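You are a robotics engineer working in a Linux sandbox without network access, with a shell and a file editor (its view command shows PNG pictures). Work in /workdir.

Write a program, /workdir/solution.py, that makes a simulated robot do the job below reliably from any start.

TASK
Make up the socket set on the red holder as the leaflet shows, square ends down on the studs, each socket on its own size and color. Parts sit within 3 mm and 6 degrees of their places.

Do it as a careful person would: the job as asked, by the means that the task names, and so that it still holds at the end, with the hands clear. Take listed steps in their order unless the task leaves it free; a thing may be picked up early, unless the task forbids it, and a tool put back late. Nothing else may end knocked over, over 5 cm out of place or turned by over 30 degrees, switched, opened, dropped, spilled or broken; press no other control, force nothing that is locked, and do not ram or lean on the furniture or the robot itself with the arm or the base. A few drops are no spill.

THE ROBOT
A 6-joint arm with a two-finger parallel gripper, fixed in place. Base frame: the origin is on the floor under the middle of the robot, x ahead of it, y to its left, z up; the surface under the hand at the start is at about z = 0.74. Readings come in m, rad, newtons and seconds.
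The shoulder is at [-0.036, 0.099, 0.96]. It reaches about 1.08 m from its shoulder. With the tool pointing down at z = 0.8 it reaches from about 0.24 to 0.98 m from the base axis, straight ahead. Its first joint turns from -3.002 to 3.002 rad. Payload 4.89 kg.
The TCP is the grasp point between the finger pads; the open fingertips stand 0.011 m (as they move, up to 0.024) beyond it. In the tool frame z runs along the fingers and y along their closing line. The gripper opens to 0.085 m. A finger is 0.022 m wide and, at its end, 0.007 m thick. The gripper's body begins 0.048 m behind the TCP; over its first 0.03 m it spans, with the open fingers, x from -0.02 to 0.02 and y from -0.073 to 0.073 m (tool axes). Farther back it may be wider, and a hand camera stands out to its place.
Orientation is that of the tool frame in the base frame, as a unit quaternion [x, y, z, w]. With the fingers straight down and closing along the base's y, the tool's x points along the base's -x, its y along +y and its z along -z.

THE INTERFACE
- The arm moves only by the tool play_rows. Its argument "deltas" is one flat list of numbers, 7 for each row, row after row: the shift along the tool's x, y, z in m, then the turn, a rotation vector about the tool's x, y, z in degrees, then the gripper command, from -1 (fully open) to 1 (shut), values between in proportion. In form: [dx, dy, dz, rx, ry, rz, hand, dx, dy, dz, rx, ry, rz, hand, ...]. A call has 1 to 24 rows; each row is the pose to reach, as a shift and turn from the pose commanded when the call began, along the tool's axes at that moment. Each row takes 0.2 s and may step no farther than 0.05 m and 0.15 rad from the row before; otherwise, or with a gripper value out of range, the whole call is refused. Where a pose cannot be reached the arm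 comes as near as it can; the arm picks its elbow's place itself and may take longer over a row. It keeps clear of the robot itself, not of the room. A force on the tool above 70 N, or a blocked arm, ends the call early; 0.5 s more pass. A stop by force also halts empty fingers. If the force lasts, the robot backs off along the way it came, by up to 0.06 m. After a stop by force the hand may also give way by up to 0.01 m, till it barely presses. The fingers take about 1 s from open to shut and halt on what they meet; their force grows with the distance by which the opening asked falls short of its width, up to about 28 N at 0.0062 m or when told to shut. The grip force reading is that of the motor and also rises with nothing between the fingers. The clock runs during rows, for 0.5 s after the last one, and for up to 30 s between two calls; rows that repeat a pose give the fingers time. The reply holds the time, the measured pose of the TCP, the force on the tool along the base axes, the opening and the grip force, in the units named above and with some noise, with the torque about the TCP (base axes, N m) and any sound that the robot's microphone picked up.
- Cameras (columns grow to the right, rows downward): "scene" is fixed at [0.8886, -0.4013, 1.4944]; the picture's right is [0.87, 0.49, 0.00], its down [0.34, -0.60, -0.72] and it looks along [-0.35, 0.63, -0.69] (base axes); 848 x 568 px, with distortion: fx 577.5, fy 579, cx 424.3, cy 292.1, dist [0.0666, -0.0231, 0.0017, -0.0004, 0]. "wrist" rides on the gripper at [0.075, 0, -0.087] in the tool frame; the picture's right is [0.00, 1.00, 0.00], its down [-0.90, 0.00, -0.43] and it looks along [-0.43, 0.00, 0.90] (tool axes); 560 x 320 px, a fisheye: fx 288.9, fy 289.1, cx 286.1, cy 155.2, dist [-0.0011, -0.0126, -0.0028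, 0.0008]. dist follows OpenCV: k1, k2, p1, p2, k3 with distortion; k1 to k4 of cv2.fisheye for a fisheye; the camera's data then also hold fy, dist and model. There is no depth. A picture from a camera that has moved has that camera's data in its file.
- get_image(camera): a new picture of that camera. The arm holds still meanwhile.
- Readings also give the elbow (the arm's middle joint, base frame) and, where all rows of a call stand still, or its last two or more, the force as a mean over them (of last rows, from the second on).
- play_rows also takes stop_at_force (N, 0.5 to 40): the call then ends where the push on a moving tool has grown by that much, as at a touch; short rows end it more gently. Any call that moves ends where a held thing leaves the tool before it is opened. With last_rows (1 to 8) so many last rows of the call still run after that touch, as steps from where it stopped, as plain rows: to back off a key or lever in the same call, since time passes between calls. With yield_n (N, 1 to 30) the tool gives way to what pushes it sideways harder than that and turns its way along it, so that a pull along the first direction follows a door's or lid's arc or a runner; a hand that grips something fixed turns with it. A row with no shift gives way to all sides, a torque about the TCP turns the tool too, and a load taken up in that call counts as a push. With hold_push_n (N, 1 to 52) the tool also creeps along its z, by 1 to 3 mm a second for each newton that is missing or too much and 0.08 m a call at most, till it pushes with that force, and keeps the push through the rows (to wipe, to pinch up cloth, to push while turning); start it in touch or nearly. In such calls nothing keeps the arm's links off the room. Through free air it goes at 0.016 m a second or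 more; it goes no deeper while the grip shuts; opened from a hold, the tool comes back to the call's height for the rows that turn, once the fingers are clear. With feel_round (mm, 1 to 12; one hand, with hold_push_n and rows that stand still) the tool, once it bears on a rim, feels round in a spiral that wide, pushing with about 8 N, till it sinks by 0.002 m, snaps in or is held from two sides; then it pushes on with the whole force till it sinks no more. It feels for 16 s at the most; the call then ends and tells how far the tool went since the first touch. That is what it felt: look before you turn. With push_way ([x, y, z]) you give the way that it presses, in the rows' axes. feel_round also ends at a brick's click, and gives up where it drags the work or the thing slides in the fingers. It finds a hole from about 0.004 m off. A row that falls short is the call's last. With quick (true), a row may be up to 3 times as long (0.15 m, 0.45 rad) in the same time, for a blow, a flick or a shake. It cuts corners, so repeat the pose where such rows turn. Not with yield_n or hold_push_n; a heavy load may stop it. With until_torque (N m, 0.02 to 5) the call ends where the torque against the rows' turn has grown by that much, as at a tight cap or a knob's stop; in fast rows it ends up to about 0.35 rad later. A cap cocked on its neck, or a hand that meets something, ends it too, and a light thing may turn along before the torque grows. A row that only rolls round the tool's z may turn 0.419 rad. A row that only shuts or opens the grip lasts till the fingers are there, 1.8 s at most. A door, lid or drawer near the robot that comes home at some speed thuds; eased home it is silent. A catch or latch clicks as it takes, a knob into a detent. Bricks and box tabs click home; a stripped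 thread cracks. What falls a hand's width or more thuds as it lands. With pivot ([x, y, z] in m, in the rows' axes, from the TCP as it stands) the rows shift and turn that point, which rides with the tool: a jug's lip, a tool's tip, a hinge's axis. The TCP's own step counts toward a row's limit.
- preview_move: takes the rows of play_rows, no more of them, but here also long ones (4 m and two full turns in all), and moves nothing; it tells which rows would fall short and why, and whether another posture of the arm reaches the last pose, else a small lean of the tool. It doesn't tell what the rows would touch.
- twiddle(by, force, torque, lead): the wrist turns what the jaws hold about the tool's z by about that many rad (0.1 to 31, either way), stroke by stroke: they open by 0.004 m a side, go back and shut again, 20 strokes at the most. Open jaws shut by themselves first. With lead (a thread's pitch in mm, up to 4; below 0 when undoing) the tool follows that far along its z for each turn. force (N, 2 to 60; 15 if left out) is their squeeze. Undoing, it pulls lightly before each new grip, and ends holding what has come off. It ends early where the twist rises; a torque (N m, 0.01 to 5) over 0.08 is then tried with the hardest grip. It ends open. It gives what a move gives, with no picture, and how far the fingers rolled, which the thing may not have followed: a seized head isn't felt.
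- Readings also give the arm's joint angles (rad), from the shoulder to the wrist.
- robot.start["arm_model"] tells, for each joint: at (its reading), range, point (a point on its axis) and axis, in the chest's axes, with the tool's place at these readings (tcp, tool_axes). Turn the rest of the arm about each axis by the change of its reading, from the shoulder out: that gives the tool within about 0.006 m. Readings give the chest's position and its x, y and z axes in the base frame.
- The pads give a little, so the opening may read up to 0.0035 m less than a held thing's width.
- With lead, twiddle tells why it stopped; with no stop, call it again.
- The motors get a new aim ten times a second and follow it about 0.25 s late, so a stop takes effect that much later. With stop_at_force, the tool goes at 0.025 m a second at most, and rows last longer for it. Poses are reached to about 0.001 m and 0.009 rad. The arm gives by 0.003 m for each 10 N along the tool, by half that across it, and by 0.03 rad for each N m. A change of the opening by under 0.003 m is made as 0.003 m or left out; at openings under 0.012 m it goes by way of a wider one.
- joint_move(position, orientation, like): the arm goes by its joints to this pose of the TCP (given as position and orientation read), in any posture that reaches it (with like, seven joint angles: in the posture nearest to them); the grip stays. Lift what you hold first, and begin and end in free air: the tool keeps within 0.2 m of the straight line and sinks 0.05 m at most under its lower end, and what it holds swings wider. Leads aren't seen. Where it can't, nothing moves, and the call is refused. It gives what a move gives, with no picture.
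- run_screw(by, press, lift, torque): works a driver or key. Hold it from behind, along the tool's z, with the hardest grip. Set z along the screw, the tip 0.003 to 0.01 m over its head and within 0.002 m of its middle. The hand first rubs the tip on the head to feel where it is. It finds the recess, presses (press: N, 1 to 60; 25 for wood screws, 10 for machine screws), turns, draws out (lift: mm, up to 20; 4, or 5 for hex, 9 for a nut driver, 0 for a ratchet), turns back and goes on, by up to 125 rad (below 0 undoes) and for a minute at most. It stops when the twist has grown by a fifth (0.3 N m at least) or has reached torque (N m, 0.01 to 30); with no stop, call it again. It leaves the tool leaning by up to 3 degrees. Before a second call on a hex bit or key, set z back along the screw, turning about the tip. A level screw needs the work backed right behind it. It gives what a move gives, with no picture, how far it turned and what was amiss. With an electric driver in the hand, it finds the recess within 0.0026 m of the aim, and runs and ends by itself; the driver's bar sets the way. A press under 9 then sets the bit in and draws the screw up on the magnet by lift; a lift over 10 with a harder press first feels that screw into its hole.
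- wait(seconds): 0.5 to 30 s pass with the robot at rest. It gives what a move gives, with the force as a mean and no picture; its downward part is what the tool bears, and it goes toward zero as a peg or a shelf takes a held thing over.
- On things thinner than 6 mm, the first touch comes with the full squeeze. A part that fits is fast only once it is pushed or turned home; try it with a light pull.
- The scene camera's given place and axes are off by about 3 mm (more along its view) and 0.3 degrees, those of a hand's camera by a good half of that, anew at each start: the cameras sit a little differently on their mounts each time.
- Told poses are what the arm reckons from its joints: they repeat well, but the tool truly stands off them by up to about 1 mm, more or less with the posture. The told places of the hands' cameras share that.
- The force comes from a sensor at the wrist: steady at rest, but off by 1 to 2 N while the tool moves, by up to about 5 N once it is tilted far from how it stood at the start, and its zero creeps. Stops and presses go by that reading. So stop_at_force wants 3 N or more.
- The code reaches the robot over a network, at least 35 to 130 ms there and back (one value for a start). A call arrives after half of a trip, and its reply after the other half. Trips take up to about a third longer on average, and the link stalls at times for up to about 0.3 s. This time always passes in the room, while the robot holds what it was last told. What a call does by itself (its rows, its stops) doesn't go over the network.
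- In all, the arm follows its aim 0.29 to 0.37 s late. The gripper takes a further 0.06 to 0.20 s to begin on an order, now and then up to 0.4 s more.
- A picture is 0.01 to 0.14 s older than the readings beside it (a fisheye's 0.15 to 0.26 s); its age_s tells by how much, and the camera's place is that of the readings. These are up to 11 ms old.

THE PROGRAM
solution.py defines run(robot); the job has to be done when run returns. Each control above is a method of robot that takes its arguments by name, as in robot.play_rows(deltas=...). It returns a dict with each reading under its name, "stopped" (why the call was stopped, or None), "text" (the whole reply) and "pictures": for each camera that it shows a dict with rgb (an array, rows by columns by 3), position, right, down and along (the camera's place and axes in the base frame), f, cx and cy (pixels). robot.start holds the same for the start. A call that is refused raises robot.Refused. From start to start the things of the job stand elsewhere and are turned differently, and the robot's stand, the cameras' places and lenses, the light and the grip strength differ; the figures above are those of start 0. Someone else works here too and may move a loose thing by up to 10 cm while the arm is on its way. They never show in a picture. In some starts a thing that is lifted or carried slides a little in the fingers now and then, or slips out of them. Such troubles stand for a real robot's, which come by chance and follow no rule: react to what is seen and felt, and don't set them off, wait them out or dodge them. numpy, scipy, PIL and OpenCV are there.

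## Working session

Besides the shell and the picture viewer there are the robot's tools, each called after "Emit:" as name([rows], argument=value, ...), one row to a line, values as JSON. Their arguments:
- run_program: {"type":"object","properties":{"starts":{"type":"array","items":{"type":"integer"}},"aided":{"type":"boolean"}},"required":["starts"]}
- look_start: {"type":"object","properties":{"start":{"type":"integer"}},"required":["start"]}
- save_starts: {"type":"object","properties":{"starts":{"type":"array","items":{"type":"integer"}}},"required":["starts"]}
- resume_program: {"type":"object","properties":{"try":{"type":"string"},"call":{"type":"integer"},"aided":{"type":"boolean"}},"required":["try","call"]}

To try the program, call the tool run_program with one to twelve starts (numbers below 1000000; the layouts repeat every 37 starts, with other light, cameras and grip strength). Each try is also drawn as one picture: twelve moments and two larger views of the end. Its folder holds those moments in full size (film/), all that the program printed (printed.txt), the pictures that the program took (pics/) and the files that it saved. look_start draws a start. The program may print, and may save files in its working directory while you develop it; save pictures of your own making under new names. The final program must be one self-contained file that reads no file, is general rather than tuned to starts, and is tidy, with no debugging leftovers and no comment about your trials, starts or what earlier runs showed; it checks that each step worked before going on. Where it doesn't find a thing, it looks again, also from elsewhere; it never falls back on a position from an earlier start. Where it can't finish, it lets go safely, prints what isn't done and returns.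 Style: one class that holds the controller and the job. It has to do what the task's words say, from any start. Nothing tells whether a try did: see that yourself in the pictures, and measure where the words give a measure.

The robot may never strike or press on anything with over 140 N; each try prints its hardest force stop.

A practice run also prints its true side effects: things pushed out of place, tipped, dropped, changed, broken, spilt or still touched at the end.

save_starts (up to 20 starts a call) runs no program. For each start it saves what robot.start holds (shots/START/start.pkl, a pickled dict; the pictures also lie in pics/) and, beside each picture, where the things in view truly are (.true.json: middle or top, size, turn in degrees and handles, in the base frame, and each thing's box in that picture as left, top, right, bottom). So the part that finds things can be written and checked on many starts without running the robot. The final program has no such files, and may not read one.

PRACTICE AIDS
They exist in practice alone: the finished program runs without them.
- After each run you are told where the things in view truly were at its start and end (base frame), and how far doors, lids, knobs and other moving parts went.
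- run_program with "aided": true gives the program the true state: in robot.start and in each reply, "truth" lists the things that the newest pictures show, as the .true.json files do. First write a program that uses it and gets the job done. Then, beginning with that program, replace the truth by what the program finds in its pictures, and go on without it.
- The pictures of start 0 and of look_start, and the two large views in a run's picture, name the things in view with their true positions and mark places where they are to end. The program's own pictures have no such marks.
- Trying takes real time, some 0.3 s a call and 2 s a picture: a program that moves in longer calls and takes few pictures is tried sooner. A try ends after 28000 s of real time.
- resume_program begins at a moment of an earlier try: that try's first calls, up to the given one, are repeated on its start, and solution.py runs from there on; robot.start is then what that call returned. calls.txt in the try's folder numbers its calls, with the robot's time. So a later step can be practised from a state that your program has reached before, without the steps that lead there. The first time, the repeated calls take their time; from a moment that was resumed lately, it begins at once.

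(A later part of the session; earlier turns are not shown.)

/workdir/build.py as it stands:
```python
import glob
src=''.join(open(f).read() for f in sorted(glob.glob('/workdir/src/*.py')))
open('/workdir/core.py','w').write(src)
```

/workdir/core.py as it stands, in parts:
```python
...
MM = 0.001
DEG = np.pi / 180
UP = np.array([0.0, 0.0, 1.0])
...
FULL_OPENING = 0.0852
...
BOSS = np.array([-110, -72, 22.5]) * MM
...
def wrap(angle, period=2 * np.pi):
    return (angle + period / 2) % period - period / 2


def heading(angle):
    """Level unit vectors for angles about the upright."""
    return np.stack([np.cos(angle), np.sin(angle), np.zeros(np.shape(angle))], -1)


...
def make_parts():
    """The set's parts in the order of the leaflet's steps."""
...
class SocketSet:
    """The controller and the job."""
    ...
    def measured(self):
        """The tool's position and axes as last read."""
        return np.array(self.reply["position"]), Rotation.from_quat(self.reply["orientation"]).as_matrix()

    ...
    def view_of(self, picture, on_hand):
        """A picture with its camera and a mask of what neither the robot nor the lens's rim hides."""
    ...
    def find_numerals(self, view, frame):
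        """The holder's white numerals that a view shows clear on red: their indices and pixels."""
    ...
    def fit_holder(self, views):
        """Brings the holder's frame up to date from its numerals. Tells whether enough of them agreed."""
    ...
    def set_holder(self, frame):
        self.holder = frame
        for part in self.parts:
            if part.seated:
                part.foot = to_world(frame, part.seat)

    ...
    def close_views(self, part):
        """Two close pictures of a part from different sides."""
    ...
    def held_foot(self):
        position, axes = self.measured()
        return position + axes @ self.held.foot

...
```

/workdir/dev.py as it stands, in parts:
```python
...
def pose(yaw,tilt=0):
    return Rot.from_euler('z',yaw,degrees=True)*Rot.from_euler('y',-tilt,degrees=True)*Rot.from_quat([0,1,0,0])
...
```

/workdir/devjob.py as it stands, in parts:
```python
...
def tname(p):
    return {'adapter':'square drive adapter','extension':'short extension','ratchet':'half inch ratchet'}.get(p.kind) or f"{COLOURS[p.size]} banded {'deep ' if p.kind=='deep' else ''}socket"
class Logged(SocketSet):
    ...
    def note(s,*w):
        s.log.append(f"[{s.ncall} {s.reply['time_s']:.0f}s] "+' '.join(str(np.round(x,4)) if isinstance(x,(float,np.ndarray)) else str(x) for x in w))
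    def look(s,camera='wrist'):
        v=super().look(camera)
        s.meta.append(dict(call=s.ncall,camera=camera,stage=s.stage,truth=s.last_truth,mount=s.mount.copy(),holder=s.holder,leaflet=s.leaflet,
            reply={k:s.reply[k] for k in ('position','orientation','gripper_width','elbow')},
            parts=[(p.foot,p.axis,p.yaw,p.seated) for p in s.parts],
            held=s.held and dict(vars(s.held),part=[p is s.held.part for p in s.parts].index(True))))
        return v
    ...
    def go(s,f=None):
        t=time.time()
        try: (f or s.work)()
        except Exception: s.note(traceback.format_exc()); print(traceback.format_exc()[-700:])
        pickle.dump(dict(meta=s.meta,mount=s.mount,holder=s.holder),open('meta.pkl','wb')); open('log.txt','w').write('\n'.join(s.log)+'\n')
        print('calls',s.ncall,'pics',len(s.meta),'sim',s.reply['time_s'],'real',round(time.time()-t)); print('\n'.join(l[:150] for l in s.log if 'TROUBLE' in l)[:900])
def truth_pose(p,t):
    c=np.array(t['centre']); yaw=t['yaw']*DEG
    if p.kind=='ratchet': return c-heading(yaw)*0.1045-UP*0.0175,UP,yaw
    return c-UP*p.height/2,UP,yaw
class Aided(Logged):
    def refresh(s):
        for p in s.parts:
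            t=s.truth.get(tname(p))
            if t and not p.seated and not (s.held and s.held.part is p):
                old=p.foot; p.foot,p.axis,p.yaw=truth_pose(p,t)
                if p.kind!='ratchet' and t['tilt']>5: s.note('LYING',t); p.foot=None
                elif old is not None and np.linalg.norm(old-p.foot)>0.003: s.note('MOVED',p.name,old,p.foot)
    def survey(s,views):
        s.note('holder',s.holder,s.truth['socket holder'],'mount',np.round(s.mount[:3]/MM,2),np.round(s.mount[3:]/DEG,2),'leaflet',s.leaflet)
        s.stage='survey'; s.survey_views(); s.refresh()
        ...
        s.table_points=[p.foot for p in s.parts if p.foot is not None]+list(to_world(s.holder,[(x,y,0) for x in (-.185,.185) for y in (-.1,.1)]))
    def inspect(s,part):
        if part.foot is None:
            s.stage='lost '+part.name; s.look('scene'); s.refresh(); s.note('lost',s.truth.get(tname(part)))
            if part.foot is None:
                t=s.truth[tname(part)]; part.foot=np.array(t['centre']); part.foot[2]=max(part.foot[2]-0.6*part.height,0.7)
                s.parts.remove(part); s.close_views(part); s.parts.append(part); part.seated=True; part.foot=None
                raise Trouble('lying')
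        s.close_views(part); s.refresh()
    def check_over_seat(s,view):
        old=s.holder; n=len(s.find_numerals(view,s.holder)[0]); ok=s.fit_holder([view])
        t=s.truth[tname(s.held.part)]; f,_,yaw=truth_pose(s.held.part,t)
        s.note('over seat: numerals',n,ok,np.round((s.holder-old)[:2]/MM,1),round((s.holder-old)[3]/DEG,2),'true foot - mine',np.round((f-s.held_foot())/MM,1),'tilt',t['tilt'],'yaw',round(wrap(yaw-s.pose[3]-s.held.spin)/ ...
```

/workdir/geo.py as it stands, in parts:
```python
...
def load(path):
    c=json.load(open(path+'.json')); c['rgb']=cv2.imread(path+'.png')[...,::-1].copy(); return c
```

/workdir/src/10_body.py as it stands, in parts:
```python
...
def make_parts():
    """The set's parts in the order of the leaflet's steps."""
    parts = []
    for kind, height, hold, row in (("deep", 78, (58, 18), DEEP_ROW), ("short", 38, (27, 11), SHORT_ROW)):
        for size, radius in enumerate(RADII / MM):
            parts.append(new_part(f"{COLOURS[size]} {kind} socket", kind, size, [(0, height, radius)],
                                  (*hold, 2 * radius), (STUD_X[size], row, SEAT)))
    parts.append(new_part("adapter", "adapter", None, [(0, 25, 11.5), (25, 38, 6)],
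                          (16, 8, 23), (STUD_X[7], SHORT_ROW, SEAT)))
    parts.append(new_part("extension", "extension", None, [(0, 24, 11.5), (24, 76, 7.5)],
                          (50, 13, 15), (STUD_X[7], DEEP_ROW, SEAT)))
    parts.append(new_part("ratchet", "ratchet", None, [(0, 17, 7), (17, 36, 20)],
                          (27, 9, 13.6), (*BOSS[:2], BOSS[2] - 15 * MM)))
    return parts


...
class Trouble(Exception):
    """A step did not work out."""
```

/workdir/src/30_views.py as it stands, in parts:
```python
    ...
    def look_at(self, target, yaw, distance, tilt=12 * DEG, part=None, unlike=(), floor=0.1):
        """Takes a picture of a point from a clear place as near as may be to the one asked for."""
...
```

```bash
cd /workdir; cut -c1-230 runs/012_start0/log.txt | sed 's/ socket//; s/over seat: numerals/OS/'
```

```text
[9 23s] holder [0.5874 0.248  0.7401 5.4898] {'name': 'socket holder', 'centre': [0.588, 0.249, 0.759], 'size': [0.37, 0.2, 0.039], 'yaw': -46.0, 'tilt': 0, 'foot_top_z': [0.74, 0.779]} mount [-0.36 -0.8   2.66] [-0.03  0.22  0.1 
[25 63s] missing ['extension', 'ratchet']
[25 63s] -- red deep
[30 75s] pick [0.787 0.053 0.804] [-138.    0.] room 0.0214
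[34 85s] grip red deep 0.022
[37 92s] OS 6 True [ 0.3 -0.2] -0.03 true foot - mine [-0.4  0.2 -0.3] tilt 0 yaw -0.7 w 0.022
[39 96s] press 6.9 [1.52, 2.49, -0.38]
[40 98s] press 0.3 [1.83, 2.01, 2.58]
[42 103s] -- orange deep
[46 110s] pick [0.762 0.002 0.804] [-69.   0.] room 0.04
[50 120s] grip orange deep 0.0232
[53 127s] OS 7 True [-0.   0.3] -0.0 true foot - mine [-0.1 -0.1  0.1] tilt 0 yaw -0.2 w 0.0232
[55 131s] press 5.4 [1.06, 2.29, -0.87]
[56 133s] press -0.0 [1.23, 2.19, 4.02]
[58 138s] -- yellow deep
[62 145s] pick [0.442 0.091 0.804] [-125.    0.] room 0.04
[66 154s] grip yellow deep 0.0248
[69 161s] OS 9 True [ 0.  -0.5] -0.06 true foot - mine [-0.9 -0.2 -0.1] tilt 0 yaw -0.4 w 0.0248
[71 165s] press 6.7 [1.92, 2.49, -0.46]
[72 167s] press 0.2 [2.02, 2.26, 1.6]
[74 171s] -- green deep
[78 178s] pick [0.46  0.544 0.804] [-45.   0.] room 0.0367
[82 189s] grip green deep 0.0268
[85 197s] OS 9 True [-0.2  0.1] -0.0 true foot - mine [0.2 0.2 0.4] tilt 0 yaw 0.5 w 0.0268
[87 202s] press 6.5 [1.17, 1.43, -1.59]
[88 204s] press -0.0 [0.91, 3.76, 2.3]
[90 207s] -- blue deep
[94 215s] pick [0.255 0.292 0.804] [-88.   0.] room 0.04
[98 225s] grip blue deep 0.0292
[101 231s] OS 7 True [0.  0.3] 0.02 true foot - mine [-0.   0.2  0.3] tilt 0 yaw 0.5 w 0.0292
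[103 236s] press 6.5 [2.57, 2.19, -1.55]
[104 238s] press -0.1 [2.35, 1.37, 1.26]
[106 242s] -- purple deep
[110 249s] pick [0.353 0.355 0.803] [-41.   0.] room 0.0135
[114 260s] grip purple deep 0.0328
[117 268s] OS 5 True [-0.1 -0.2] 0.01 true foot - mine [-0.2  0.1 -0.2] tilt 0 yaw 0.7 w 0.0328
[119 272s] press 6.1 [1.76, 1.55, -2.89]
[120 274s] press -0.3 [1.02, 2.51, 0.9]
[122 278s] -- white deep
[126 284s] pick [0.605 0.43  0.803] [44.  0.] room 0.0392
[130 294s] grip white deep 0.0368
[132 297s] STOP stopped in row 10: the held thing left the tool; the commanded pose is now the measured one [0.6, 0.1, 0.1]
[132 300s] TROUBLE a move was stopped: stopped in row 10: the held thing left the tool; the commanded pose is now the measured one
[133 301s] -- white deep
[134 301s] LYING {'name': 'white banded deep', 'centre': [0.67, 0.403, 0.759], 'size': [0.037, 0.037, 0.078], 'yaw': 136.0, 'tilt': 90, 'foot_top_z': [0.735, 0.782]}
[134 301s] lost {'name': 'white banded deep', 'centre': [0.67, 0.403, 0.759], 'size': [0.037, 0.037, 0.078], 'yaw': 136.0, 'tilt': 90, 'foot_top_z': [0.735, 0.782]}
[138 307s] TROUBLE lying
[139 309s] -- orange short
[143 317s] pick [ 0.663 -0.124  0.78 ] [133.   0.] room 0.0189
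[147 327s] grip orange short 0.0236
[150 334s] OS 7 True [0. 0.] -0.04 true foot - mine [ 0.5  0.4 -0.3] tilt 0 yaw 0.5 w 0.0236
[152 338s] press 6.5 [1.66, 2.01, -0.06]
[153 340s] press -0.1 [2.67, 2.46, 1.85]
[155 345s] -- yellow short
[159 351s] pick [0.4   0.493 0.78 ] [193.   0.] room 0.0132
[163 360s] grip yellow short 0.0248
[166 366s] OS 7 True [-0.1  0.3] 0.05 true foot - mine [-0.3  0.6 -0.3] tilt 0 yaw 0.5 w 0.0248
[168 370s] press 6.4 [2.34, 1.29, 0.23]
[169 372s] press -0.0 [2.14, 1.94, 3.79]
[171 377s] -- green short
[176 390s] pick [0.358 0.534 0.78 ] [-119.    0.] room 0.0191
[180 399s] grip green short 0.0268
[183 405s] OS 7 True [ 0.1 -0. ] 0.01 true foot - mine [-0.6 -0.2  0.3] tilt 0 yaw -0.4 w 0.0268
[185 410s] press 5.9 [2.9, 3.4, 0.26]
[186 412s] press 1.2 [1.55, 1.86, 6.31]
[188 416s] -- blue short
[192 423s] pick [0.817 0.092 0.78 ] [1. 0.] room 0.0193
[196 432s] grip blue short 0.0296
[197 432s] STOP stopped in row 10: the held thing left the tool; the commanded pose is now the measured one [-0.1, 0.3, -0.7]
[197 434s] TROUBLE a move was stopped: stopped in row 10: the held thing left the tool; the commanded pose is now the measured one
[198 435s] -- blue short
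[199 435s] lost {'name': 'blue banded', 'centre': [0.815, 0.114, 0.759], 'size': [0.029, 0.029, 0.038], 'yaw': 157.0, 'tilt': 0, 'foot_top_z': [0.74, 0.778]}
[203 441s] pick [0.815 0.114 0.78 ] [122.   0.] room 0.0193
[207 451s] grip blue short 0.0292
[210 457s] OS 8 True [ 0.1 -0.5] -0.01 true foot - mine [-0.1 -0.7  0.3] tilt 0 yaw 0.3 w 0.0292
[212 462s] press 7.1 [0.58, 3.39, 1.54]
[213 464s] press 2.3 [-1.48, 3.6, 9.59]
[215 468s] -- purple short
[219 475s] pick [0.902 0.159 0.779] [-5.  0.] room 0.0195
[223 485s] grip purple short 0.0328
[226 492s] OS 7 True [-0.1 -0.1] -0.12 true foot - mine [-0.1  0.6 -0.1] tilt 0 yaw 0.3 w 0.0328
[228 497s] press 6.5 [2.44, 1.98, -0.57]
[229 499s] press -0.1 [1.89, 2.27, 1.96]
[231 504s] -- white short
[235 510s] pick [0.887 0.024 0.779] [-108.    0.] room 0.0197
[239 520s] grip white short 0.0368
[241 523s] STOP stopped in row 7: the held thing left the tool; the commanded pose is now the measured one [0.0, -0.3, 0.0]
[241 525s] TROUBLE a move was stopped: stopped in row 7: the held thing left the tool; the commanded pose is now the measured one
[242 526s] -- white short
[243 526s] lost {'name': 'white banded', 'centre': [0.8, 0.093, 0.759], 'size': [0.037, 0.037, 0.038], 'yaw': -50.0, 'tilt': 0, 'foot_top_z': [0.74, 0.778]}
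[247 532s] pick [0.8   0.093 0.779] [-10.   0.] room 0.0197
[251 542s] grip white short 0.0368
[254 547s] OS 6 True [ 0.5 -0.2] -0.04 true foot - mine [0.4 0.5 0.4] tilt 0 yaw -0.4 w 0.0368
[256 552s] press 6.0 [-0.62, 3.15, -0.45]
[257 553s] press -0.0 [-2.94, 3.12, 2.23]
[259 558s] -- adapter
[263 565s] pick [0.525 0.504 0.772] [-51.   0.] room 0.0109
[267 575s] grip adapter 0.0228
[270 583s] OS 1 False [0. 0.] 0.0 true foot - mine [-0.1  0.2 -0.5] tilt 0 yaw 0.6 w 0.0228
[272 587s] press 6.5 [-0.01, 2.46, 0.25]
[273 589s] press -0.1 [-1.54, 3.04, 3.2]
[275 594s] -- extension
[279 600s] pick [ 0.736 -0.093  0.801] [-117.    0.] room 0.0395
[283 610s] grip extension 0.014
[286 617s] OS 0 False [0. 0.] 0.0 true foot - mine [  1.3  -0.5 -16.7] tilt 1 yaw -0.6 w 0.014
[288 621s] press 16.6 [-2.21, 5.46, 21.77]
[289 623s] press 15.0 [-0.56, 4.15, 18.59]
[290 626s] press 14.3 [-0.65, 5.08, 16.12]
[291 628s] press 13.8 [-0.07, 5.76, 15.79]
[292 631s] press 12.5 [0.09, 4.82, 14.0]
[293 633s] press 12.0 [1.46, 4.26, 11.58]
[294 635s] press 11.5 [1.65, 3.73, 11.34]
[295 640s] press 10.2 [3.91, 1.51, 7.21]
[296 642s] press 9.9 [3.79, 1.9, 7.68]
[297 644s] press 9.7 [3.61, 2.26, 7.23]
[298 646s] press 9.3 [1.53, 1.18, 7.6]
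[299 648s] press 9.1 [1.58, 1.12, 5.91]
[300 650s] press 9.0 [1.06, 2.29, 5.91]
[301 652s] press 8.9 [1.74, 1.0, 6.06]
[302 657s] press 8.0 [2.78, 5.51, 3.82]
[303 659s] press 8.0 [2.3, 5.49, 3.96]
[304 661s] press 7.9 [0.14, 5.13, 3.98]
[305 663s] press 7.9 [-0.17, 4.27, 4.26]
[306 665s] press 7.8 [-0.43, 4.36, 4.4]
[307 667s] press 7.7 [-4.77, 4.24, 20.5]
[308 670s] TROUBLE the extension did not go onto its seat
[309 671s] stand [0.83   0.0855 0.74  ]
[312 676s] STOP stopped in row 6: the force on the tool changed by as much as was asked; the commanded pose now lies on the row's line, as far along as the tool got [0.4, 0.1, 0.6]
[315 682s] -- extension
[319 688s] pick [0.831 0.087 0.801] [-44.   0.] room 0.0395
[323 699s] grip extension 0.014
[326 704s] OS 0 False [0. 0.] 0.0 true foot - mine [0.3 0.5 0.4] tilt 0 yaw 0.6 w 0.014
[328 708s] press 6.2 [2.43, 1.77, -0.22]
[329 710s] press -0.0 [0.25, 1.57, 2.8]
[331 714s] -- ratchet
[335 721s] pick [0.446 0.172 0.787] [-41.   0.] room 0.0249
[339 732s] grip ratchet 0.0164
[342 737s] OS 6 True [-0.5  0.3] 0.07 true foot - mine [ -74.8  -49.9 -100.2] tilt 180 yaw 4.8 w 0.0164
[344 742s] press 6.6 [2.73, 0.55, -2.13]
[345 744s] press 2.3 [-1.21, 1.09, 7.37]
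```

View /workdir/runs/012_start0/film.png

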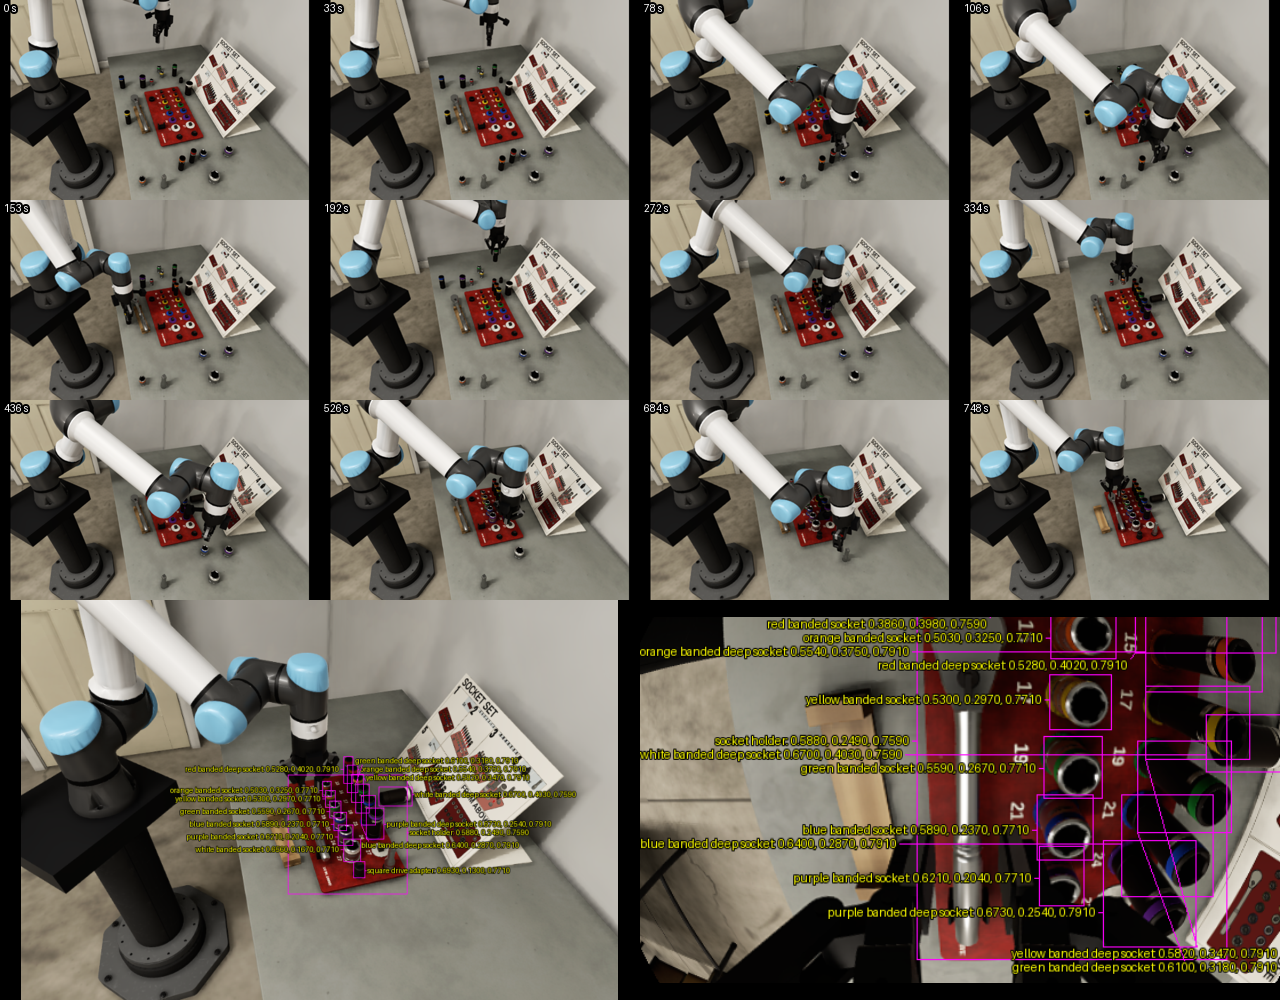

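```bash
cd /workdir; cat > data.py <<'E'
import pickle,glob,json,os
from core import *
from devjob import tname, truth_pose
def job():
    st=pickle.load(open('/workdir/shots/0/start.pkl','rb')); return SocketSet(Record(start=st))
class Run:
    def __init__(s,d):
        s.d=d=d if '/' in d else glob.glob(f'/workdir/runs/{d}*')[0]
        p=pickle.load(open(d+'/meta.pkl','rb')); s.meta=p['meta']; s.mount=p['mount']; s.j=job(); s.j.mount=s.mount
        s.files=[f for f in sorted(glob.glob(d+'/pics/*.png'),key=lambda f:int(os.path.basename(f).split('_')[0])) if not os.path.basename(f).startswith('000')]
        s.files=s.files[-len(s.meta):] if len(s.files)>len(s.meta) else s.files
    def view(s,i):
        m=s.meta[i]; c=json.load(open(s.files[i][:-4]+'.json')); c['rgb']=cv2.imread(s.files[i])[...,::-1]
        s.j.reply=m['reply']; v=s.j.view_of(c,m['camera']=='wrist'); v.m=m; v.i=i; return v
    def state(s,i):
        m=s.meta[i]; j=s.j; j.holder=m['holder']; j.leaflet=m['leaflet']; j.reply=m['reply']; j.parts=make_parts()
        for p,(f,a,y,st) in zip(j.parts,m['parts']): p.foot,p.axis,p.yaw,p.seated=f,a,y,st
        j.held=m['held'] and Record(**dict(m['held'],part=j.parts[m['held']['part']]))
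        return j
    def truth(s,upto):
        T={}
        for m in s.meta[:upto+1]:
            for t in m['truth'] or []: T[t['name']]=t
        return T
def u8(v,g=1): return (255*(np.clip(v,0,255)/255)**g).astype(np.uint8).copy()
def save(ims,cols,path='/workdir/v/a.png',sc=1):
    ims=[cv2.resize(i,None,fx=sc,fy=sc,interpolation=cv2.INTER_CUBIC) if sc!=1 else i for i in ims]
    while len(ims)%cols: ims.append(ims[0]*0)
    cv2.imwrite(path,np.vstack([np.hstack(ims[i:i+cols]) for i in range(0,len(ims),cols)])[...,::-1])
E
python - <<'E'
import sys; sys.path.insert(0,'/workdir')
from data import *
r=Run('012'); print(len(r.files),len(r.meta)); print([(i,m['call'],m['stage'][:9],bool(m['held'])) for i,m in enumerate(r.meta) if i>28])
pick=[i for i,m in enumerate(r.meta) if m['call'] in (136,138,117,210,254,270,286,326,342,333,335,150)]
save([u8(r.view(i).rgb,.8) for i in pick],3)
save([u8(r.view(i).rgb,.8) for i in range(12)],3,'/workdir/v/b.png')
E
```

```text
71 71
[(29, 117, 'purple de', True), (30, 124, 'white dee', False), (31, 126, 'white dee', False), (32, 134, 'lost whit', False), (33, 136, 'lost whit', False), (34, 138, 'lost whit', False), (35, 141, 'orange sh', False), (36, 143, 'orange sh', False), (37, 150, 'orange sh', True), (38, 157, 'yellow sh', False), (39, 159, 'yellow sh', False), (40, 166, 'yellow sh', True), (41, 173, 'green sho', False), (42, 176, 'green sho', False), (43, 183, 'green sho', True), (44, 190, 'blue shor', False), (45, 192, 'blue shor', False), (46, 199, 'lost blue', False), (47, 201, 'lost blue', False), (48, 203, 'lost blue', False), (49, 210, 'lost blue', True), (50, 217, 'purple sh', False), (51, 219, 'purple sh', False), (52, 226, 'purple sh', True), (53, 233, 'white sho', False), (54, 235, 'white sho', False), (55, 243, 'lost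 whit', False), (56, 245, 'lost whit', False), (57, 247, 'lost whit', False), (58, 254, 'lost whit', True), (59, 261, 'adapter', False), (60, 263, 'adapter', False), (61, 270, 'adapter', True), (62, 277, 'extension', False), (63, 279, 'extension', False), (64, 286, 'extension', True), (65, 317, 'extension', False), (66, 319, 'extension', False), (67, 326, 'extension', True), (68, 333, 'ratchet', False), (69, 335, 'ratchet', False), (70, 342, 'ratchet', True)]
```

View /workdir/v/a.png

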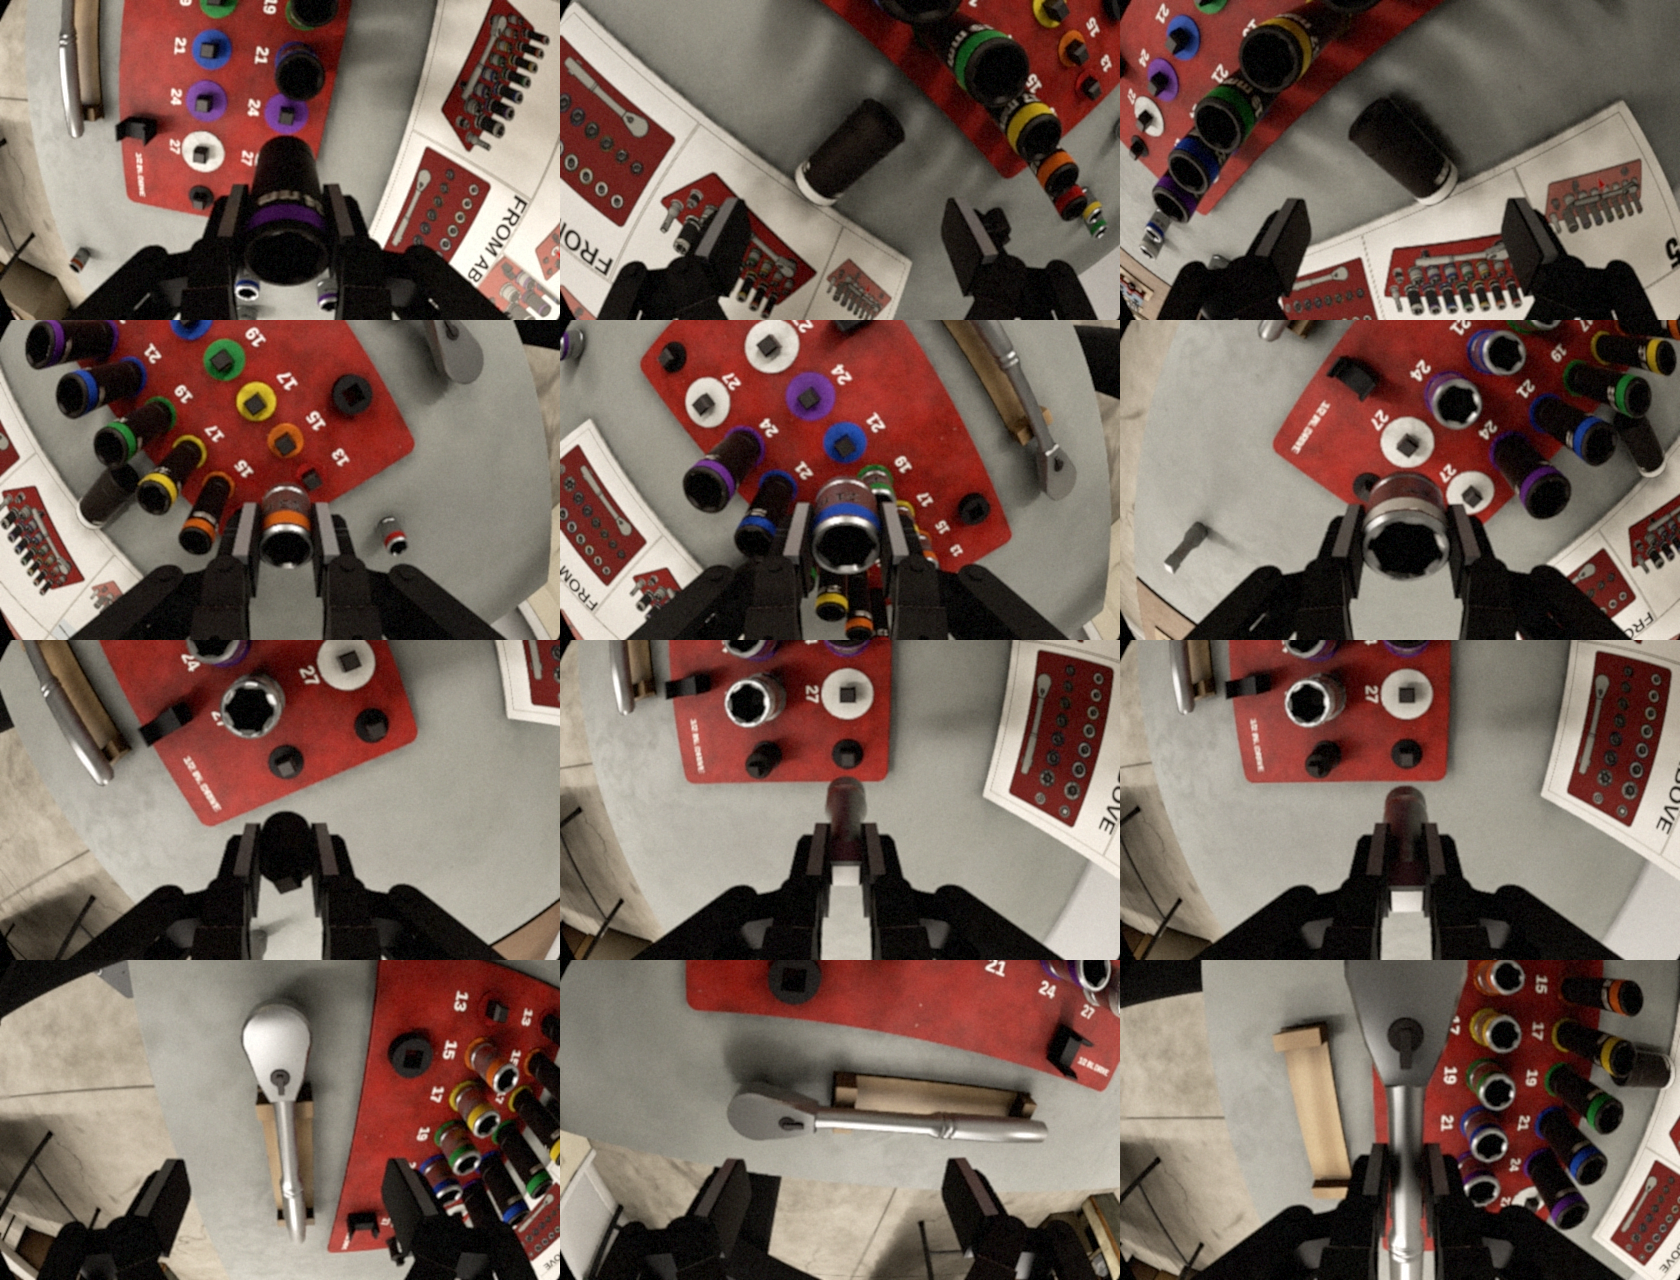

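View /workdir/v/b.png

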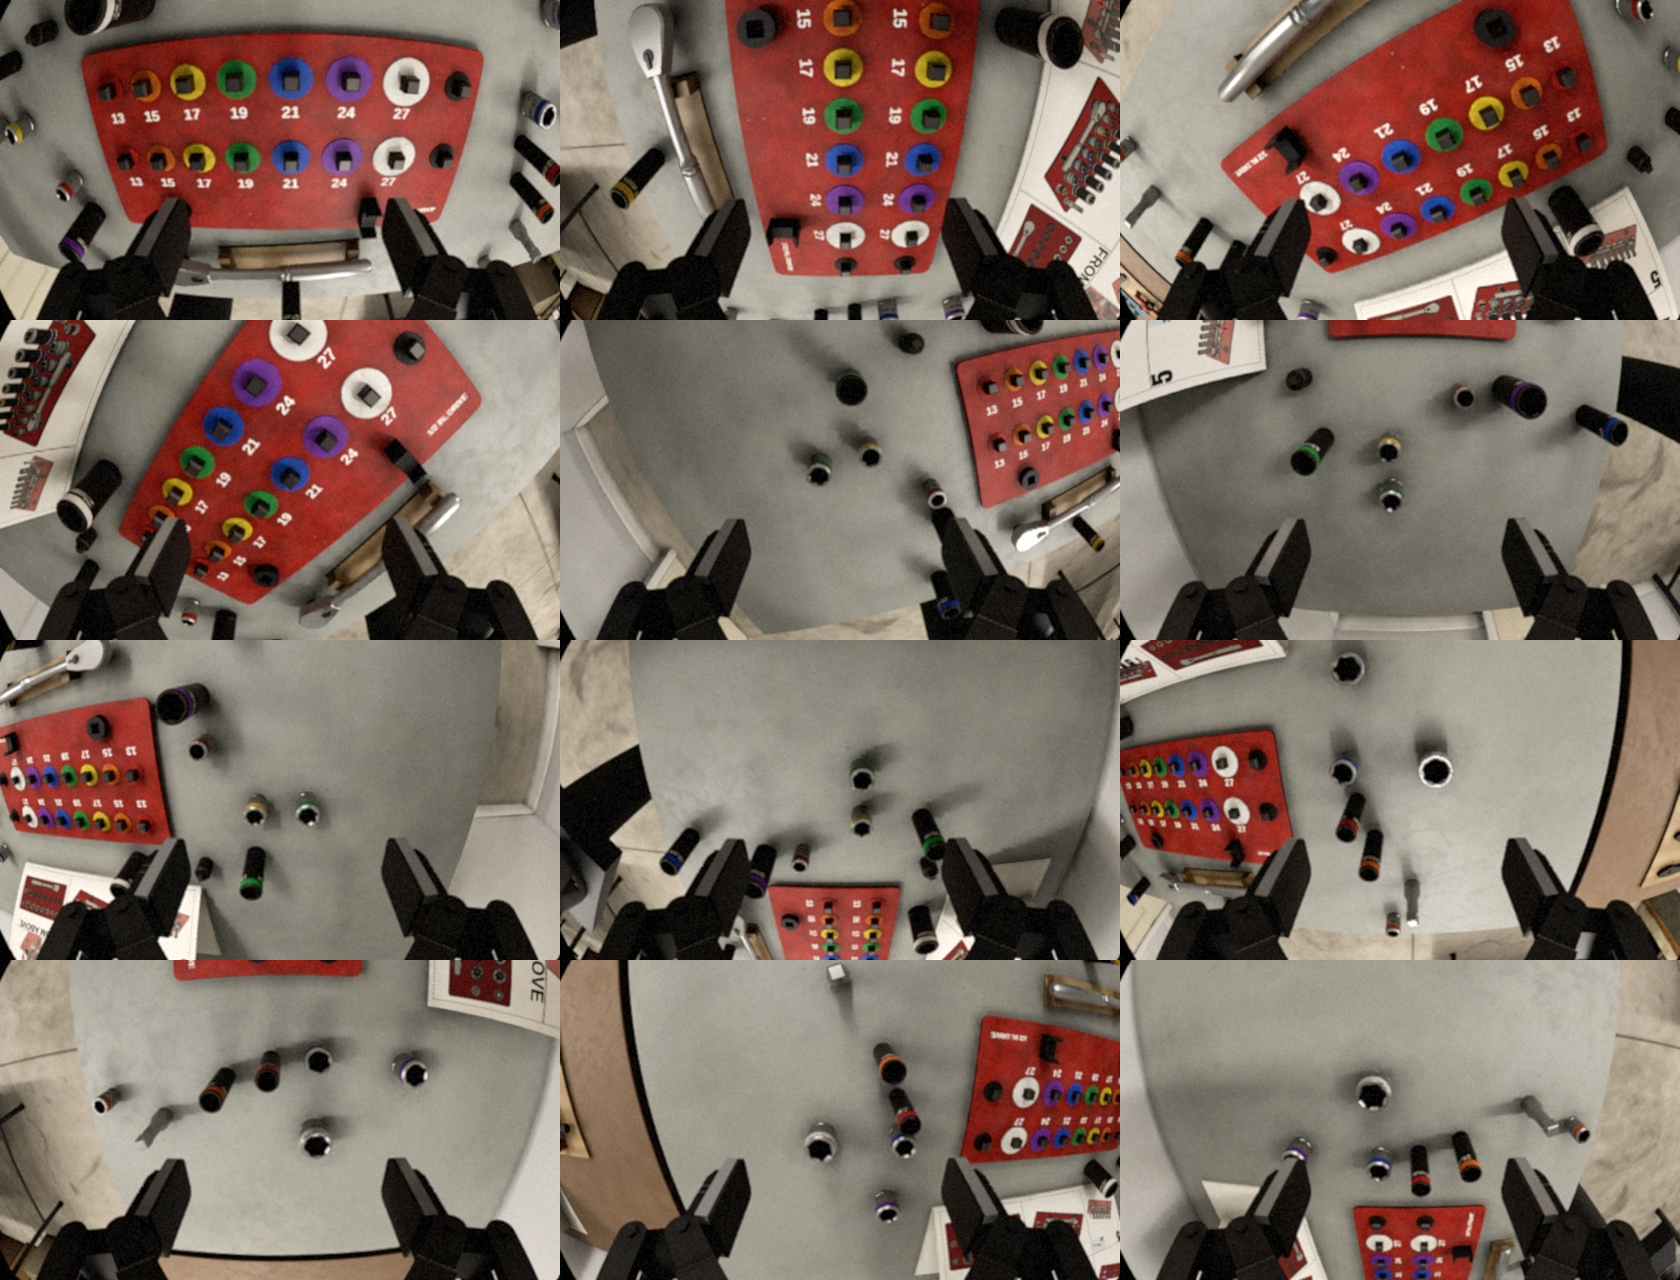

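```bash
cd /workdir; python - <<'E'
s=open('devjob.py').read()
s=s.replace('''                if p.kind!='ratchet' and t['tilt']>5: s.note('LYING',t); p.foot=None
''','''                if p.kind!='ratchet' and t['tilt']>5:
                    if not hasattr(p,'lying'): s.note('LYING',t)
                    p.lying=True; p.axis=heading(p.yaw+np.pi/2)*np.sin(t['tilt']*DEG)+UP*np.cos(t['tilt']*DEG); p.foot=np.array(t['centre'])-p.axis*p.height/2
''')
i=s.index("    def inspect(s,part):"); k=s.index("    def check_over_seat")
s=s[:i]+'''    def inspect(s,part):
        if part.foot is None:
            s.stage='lost '+part.name; s.opening=FULL_OPENING; s.look('scene'); s.look(); s.refresh(); s.note('lost',s.truth.get(tname(part)))
        if part.foot is None or part.foot[2]<0.7: part.skip=True; part.foot=None; raise Trouble('gone')
        s.close_views(part); s.refresh()
        if hasattr(part,'lying'):
            for k in (1,2): s.look_at(part.foot+part.axis*part.height/2,s.pose[3]+2.1,0.27,tilt=0,floor=0.14)
            part.skip=True; raise Trouble('lying')
    def fit(s,part):
        if not hasattr(part,'skip'): super().fit(part)
    def let_go(s,w):
        part=s.held and s.held.part
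        super().let_go(w)
        if part and part.seated:
            s.opening=FULL_OPENING; st=s.stage; s.stage='seated '+part.name
            v=s.look_at(part.foot+UP*part.height*0.7,s.pose[3],0.2,part=part,tilt=6*DEG,floor=0.125); s.stage=st
            t=s.truth[tname(part)]; f,_,yaw=truth_pose(part,t)
            s.note('after',len(s.find_numerals(v,s.holder)[0]),s.fit_holder([v]),np.round((f-part.foot)/MM,1),t['tilt'],round(wrap(yaw-s.holder[3],np.pi/2)/DEG))
'''+s[k:]
s=s.replace("        old=s.holder; n=len(","        h=s.truth['socket holder']\n        if np.linalg.norm(np.array(h['centre'])[:2]-s.holder[:2])>0.006: s.note('TROUBLE HOLDER MOVED',h); s.set_holder(np.r_[h['centre'][:2],s.holder[2],h['yaw']*DEG]); raise Trouble('holder moved')\n        old=s.holder; n=len(")
s=s.replace("'w',s.reply['gripper_width'])","'w',s.reply['gripper_width'])\n        d=(f-s.held_foot())@s.measured()[1]\n        if 0.003<np.linalg.norm(d)<0.05: s.note('TROUBLE SLID',np.round(d/MM,1),t['tilt']); s.held.foot=s.held.foot+d*(1,0,1)")
s=s.replace("print('\\n'.join(l[:150] for l in s.log if 'TROUBLE' in l)[:900])","print('\\n'.join(l[:75] for l in s.log if 'TROUBLE' in l or 'MOVED' in l)[:600])")
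open('devjob.py','w').write(s)
s=open('src/10_body.py').read()
s=s.replace('(27, 9, 13.6), (*BOSS[:2], BOSS[2] - 15 * MM)))','(27, 9, 16), (*BOSS[:2], BOSS[2] - 14 * MM)))').replace("(50, 13, 15)","(50, 13, 14)")
open('src/10_body.py','w').write(s)
E
python build.py; python -c "import solution"
```

```text
(no output)
```

Emit:
run_program(starts=[1,3,6,12], aided=true)

```text
start 1: the program ran to its end; ended at 640 s after 302 calls; force stops 0; side effects: none; picture: runs/013_start1/film.png
truly, at the start (base frame, m): socket holder middle [0.702, 0.328, 0.759], turned -47.0 degrees; red banded socket middle [0.368, 0.602, 0.759], turned -152.0 degrees; red banded deep socket middle [1.003, 0.062, 0.779], turned -22.0 degrees; orange banded socket middle [0.996, 0.248, 0.759], turned -98.0 degrees; orange banded deep socket middle [0.807, -0.055, 0.779], turned -28.0 degrees; yellow banded socket middle [0.479, 0.67, 0.759], turned -30.0 degrees; yellow banded deep socket middle [0.746, 0.086, 0.779], turned -180.0 degrees; green banded socket middle [0.519, 0.481, 0.759], turned -133.0 degrees; green banded deep socket middle [0.598, 0.559, 0.779], turned -3.0 degrees; blue banded socket middle [0.834, 0.402, 0.759], turned -179.0 degrees; blue banded deep socket middle [0.432, 0.392, 0.779], turned 11.0 degrees; purple banded socket middle [0.877, 0.352, 0.759], turned 125.0 degrees; purple banded deep socket middle [0.356, 0.444, 0.779], turned -110.0 degrees; white banded socket middle [0.921, 0.144, 0.759], turned -3.0 degrees; white banded deep socket middle [0.589, 0.642, 0.779], turned -99.0 degrees; square drive adapter middle [0.53, 0.178, 0.759], turned -19.0 degrees
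truly, at the end (base frame, m): socket holder middle [0.702, 0.328, 0.759], turned -47.0 degrees; red banded socket middle [0.592, 0.434, 0.771], turned -138.0 degrees; red banded deep socket middle [0.645, 0.483, 0.791], turned -47.0 degrees; orange banded socket middle [0.618, 0.406, 0.771], turned -137.0 degrees; orange banded deep socket middle [0.67, 0.455, 0.791], turned -47.0 degrees; yellow banded socket middle [0.644, 0.378, 0.771], turned -47.0 degrees; yellow banded deep socket middle [0.697, 0.427, 0.791], turned 133.0 degrees; green banded socket middle [0.672, 0.348, 0.771], turned -137.0 degrees; green banded deep socket middle [0.725, 0.397, 0.791], turned 42.0 degrees; blue banded socket middle [0.702, 0.316, 0.771], turned 132.0 degrees; blue banded deep socket middle [0.755, 0.365, 0.791], turned 42.0 degrees; purple banded socket middle [0.733, 0.282, 0.771], turned 133.0 degrees; purple banded deep socket middle [0.786, 0.331, 0.791], turned -138.0 degrees; white banded socket middle [0.767, 0.245, 0.771], turned -48.0 degrees; white banded deep socket middle [0.82, 0.294, 0.791], turned -47.0 degrees; square drive adapter middle [0.803, 0.207, 0.771], turned 43.0 degrees
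Not done: ['extension', 'ratchet']
calls 302 pics 76 sim 640.2 real 423
[264 572s] MOVED white short socket [0.921 0.144 0.74 ] [0.925 0.088 0.74 ]
[298 636s] TROUBLE gone
[301 639s] TROUBLE gone

start 3: the program ran to its end; ended at 292 s after 134 calls; force stops 0; side effects: none; picture: runs/013_start3/film.png
truly, at the start (base frame, m): socket holder middle [0.741, 0.259, 0.759], turned -43.0 degrees; red banded socket middle [0.514, 0.261, 0.759], turned -138.0 degrees; red banded deep socket middle [0.83, -0.037, 0.779], turned -100.0 degrees; orange banded socket middle [0.837, -0.156, 0.759], turned 119.0 degrees; orange banded deep socket middle [1.02, -0.056, 0.779], turned 54.0 degrees; yellow banded socket middle [0.608, 0.441, 0.759], turned 134.0 degrees; yellow banded deep socket middle [0.887, 0.021, 0.779], turned 141.0 degrees; green banded socket middle [0.583, 0.603, 0.759], turned -166.0 degrees; green banded deep socket middle [0.45, 0.502, 0.779], turned 176.0 degrees; blue banded socket middle [0.756, -0.085, 0.759], turned 20.0 degrees; blue banded deep socket middle [0.308, 0.377, 0.779], turned 64.0 degrees; purple banded socket middle [0.996, 0.161, 0.759], turned -93.0 degrees; purple banded deep socket middle [0.638, 0.542, 0.779], turned 166.0 degrees; white banded socket middle [0.937, 0.086, 0.759], turned 50.0 degrees; white banded deep socket middle [0.525, 0.411, 0.779], turned -50.0 degrees; square drive adapter middle [0.39, 0.512, 0.759], turned 148.0 degrees
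truly, at the end (base frame, m): socket holder middle [0.741, 0.259, 0.759], turned -43.0 degrees; red banded socket middle [0.514, 0.261, 0.759], turned -138.0 degrees; red banded deep socket middle [0.674, 0.41, 0.791], turned -133.0 degrees; orange banded socket middle [0.837, -0.156, 0.759], turned 119.0 degrees; orange banded deep socket middle [0.702, 0.384, 0.791], turned -134.0 degrees; yellow banded socket middle [0.608, 0.441, 0.759], turned 134.0 degrees; yellow banded deep socket middle [0.73, 0.357, 0.791], turned 137.0 degrees; green banded socket middle [0.583, 0.603, 0.759], turned -166.0 degrees; green banded deep socket middle [0.76, 0.329, 0.791], turned -134.0 degrees; blue banded socket middle [0.756, -0.085, 0.759], turned 20.0 degrees; blue banded deep socket middle [0.791, 0.299, 0.791], turned 137.0 degrees; purple banded socket middle [0.996, 0.161, 0.759], turned -93.0 degrees; purple banded deep socket middle [0.628, 0.151, 0.757], turned 44.0 degrees; white banded socket middle [0.937, 0.086, 0.759], turned 50.0 degrees; white banded deep socket middle [0.525, 0.411, 0.779], turned -50.0 degrees; square drive adapter middle [0.39, 0.512, 0.759], turned 148.0 degrees
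^^^^^^^^^^^^^^^^^^^^^^^^^^^^^^^^^^^^^^^^^^^^^^^^^^^^^^^^^^^^^^^^^^^^^^^^^^^^^^
  File "/workdir/devjob.py", line 37, in stand
    s.note('stand',spot); super().stand(spot,yaw)
                          ~~~~~~~~~~~~~^^^^^^^^^^
  File "/workdir/core.py", line 847, in stand
    self.travel(self.lifted(pose, spot[2]))
    ~~~~~~~~~~~^^^^^^^^^^^^^^^^^^^^^^^^^^^^
  File "/workdir/core.py", line 412, in travel
    return self.glide(goal)
           ~~~~~~~~~~^^^^^^
  File "/workdir/core.py", line 319, in glide
    raise Trouble(f"a move was stopped: {self.reply['stopped']}")
core.Trouble: a move was stopped: stopped in row 8: the held thing left the tool; the commanded pose is now the measured one

calls 134 pics 35 sim 291.8 real 223
[132 288s] TROUBLE the purple deep socket did not go onto its seat

start 6: the program ran to its end; ended at 612 s after 305 calls; force stops 0; side effects: none; picture: runs/013_start6/film.png
truly, at the start (base frame, m): socket holder middle [0.735, 0.282, 0.759], turned 135.0 degrees; red banded socket middle [0.441, 0.474, 0.759], turned -22.0 degrees; red banded deep socket middle [0.915, 0.047, 0.779], turned -91.0 degrees; orange banded socket middle [0.91, 0.112, 0.759], turned -118.0 degrees; orange banded deep socket middle [1.058, 0.003, 0.779], turned 132.0 degrees; yellow banded socket middle [0.508, 0.28, 0.759], turned -165.0 degrees; yellow banded deep socket middle [0.888, -0.105, 0.779], turned -175.0 degrees; green banded socket middle [0.487, 0.339, 0.759], turned -157.0 degrees; green banded deep socket middle [0.519, 0.209, 0.779], turned -113.0 degrees; blue banded socket middle [0.877, -0.009, 0.759], turned 66.0 degrees; blue banded deep socket middle [0.523, 0.399, 0.779], turned 140.0 degrees; purple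 banded socket middle [0.845, 0.052, 0.759], turned 75.0 degrees; purple banded deep socket middle [0.511, 0.475, 0.779], turned -28.0 degrees; white banded socket middle [1.008, -0.054, 0.759], turned -50.0 degrees; white banded deep socket middle [0.439, 0.6, 0.779], turned 69.0 degrees; square drive adapter middle [0.449, 0.417, 0.759], turned -27.0 degrees
truly, at the end (base frame, m): socket holder middle [0.735, 0.282, 0.759], turned 135.0 degrees; red banded socket middle [0.848, 0.179, 0.771], turned -45.0 degrees; red banded deep socket middle [0.797, 0.129, 0.791], turned -135.0 degrees; orange banded socket middle [0.821, 0.207, 0.771], turned -135.0 degrees; orange banded deep socket middle [0.753, 0.017, 0.752], turned 76.0 degrees; yellow banded socket middle [0.794, 0.235, 0.771], turned -135.0 degrees; yellow banded deep socket middle [0.743, 0.184, 0.791], turned -135.0 degrees; green banded socket middle [0.765, 0.263, 0.771], turned 134.0 degrees; green banded deep socket middle [0.713, 0.213, 0.791], turned -135.0 degrees; blue banded socket middle [0.734, 0.294, 0.771], turned 45.0 degrees; blue banded deep socket middle [0.683, 0.244, 0.791], turned 135.0 degrees; purple banded socket middle [0.702, 0.327, 0.771], turned 44.0 degrees; purple banded deep socket middle [0.65, 0.277, 0.791], turned -45.0 degrees; white banded socket middle [0.667, 0.363, 0.771], turned -135.0 degrees; white banded deep socket middle [0.615, 0.312, 0.791], turned 135.0 degrees; square drive adapter middle [0.63, 0.4, 0.771], turned -45.0 degrees
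Not done: ['orange deep socket', 'extension', 'ratchet']
calls 305 pics 78 sim 612.2 real 408
[60 130s] MOVED blue short socket [ 0.877 -0.009  0.74 ] [ 0.888 -0.011  0.
[64 140s] TROUBLE lying
[301 609s] TROUBLE gone
[304 611s] TROUBLE gone

start 12: the program ran to its end; ended at 671 s after 326 calls; force stops 0; side effects: none; picture: runs/013_start12/film.png
truly, at the start (base frame, m): socket holder middle [0.714, 0.419, 0.759], turned -42.0 degrees; red banded socket middle [0.471, 0.343, 0.759], turned -112.0 degrees; red banded deep socket middle [0.479, 0.422, 0.779], turned -72.0 degrees; orange banded socket middle [0.819, 0.062, 0.759], turned 164.0 degrees; orange banded deep socket middle [0.728, 0.203, 0.779], turned -116.0 degrees; yellow banded socket middle [0.476, 0.533, 0.759], turned -61.0 degrees; yellow banded deep socket middle [0.885, 0.075, 0.779], turned 158.0 degrees; green banded socket middle [0.458, 0.776, 0.759], turned 165.0 degrees; green banded deep socket middle [0.397, 0.521, 0.779], turned -49.0 degrees; blue banded socket middle [0.861, 0.224, 0.759], turned -52.0 degrees; blue banded deep socket middle [0.563, 0.704, 0.779], turned 1.0 degrees; purple banded socket middle [0.908, 0.166, 0.759], turned 82.0 degrees; purple banded deep socket middle [0.339, 0.729, 0.779], turned 75.0 degrees; white banded socket middle [0.955, 0.121, 0.759], turned -149.0 degrees; white banded deep socket middle [0.647, 0.734, 0.779], turned 83.0 degrees; square drive adapter middle [0.348, 0.471, 0.759], turned 143.0 degrees
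truly, at the end (base frame, m): socket holder middle [0.714, 0.419, 0.759], turned -42.0 degrees; red banded socket middle [0.596, 0.514, 0.771], turned -133.0 degrees; red banded deep socket middle [0.644, 0.568, 0.791], turned -42.0 degrees; orange banded socket middle [0.624, 0.489, 0.771], turned 138.0 degrees; orange banded deep socket middle [0.672, 0.543, 0.791], turned -42.0 degrees; yellow banded socket middle [0.653, 0.463, 0.771], turned -42.0 degrees; yellow banded deep socket middle [0.701, 0.517, 0.791], turned -132.0 degrees; green banded socket middle [0.684, 0.435, 0.771], turned 138.0 degrees; green banded deep socket middle [0.732, 0.489, 0.791], turned -42.0 degrees; blue banded socket middle [0.716, 0.406, 0.771], turned -42.0 degrees; blue banded deep socket middle [0.764, 0.46, 0.791], turned 48.0 degrees; purple banded socket middle [0.75, 0.375, 0.771], turned 48.0 degrees; purple banded deep socket middle [0.798, 0.429, 0.791], turned 48.0 degrees; white banded socket middle [0.787, 0.342, 0.771], turned -132.0 degrees; white banded deep socket middle [0.835, 0.396, 0.791], turned 138.0 degrees; square drive adapter middle [0.826, 0.307, 0.771], turned 138.0 degrees
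Not done: ['extension', 'ratchet']
calls 326 pics 82 sim 670.7 real 439
[163 358s] TROUBLE the fingers shut to 0.0 mm on the red short socket
[168 366s] MOVED red short socket [0.471 0.343 0.74 ] [0.539 0.286 0.74 ]
[211 452s] TROUBLE SLID [ 0.2 -0.4  3.2] 0
[227 485s] TROUBLE a move was stopped: stopped in row 9: the held thing lef
[322 667s] TROUBLE gone
[325 669s] TROUBLE gone
```

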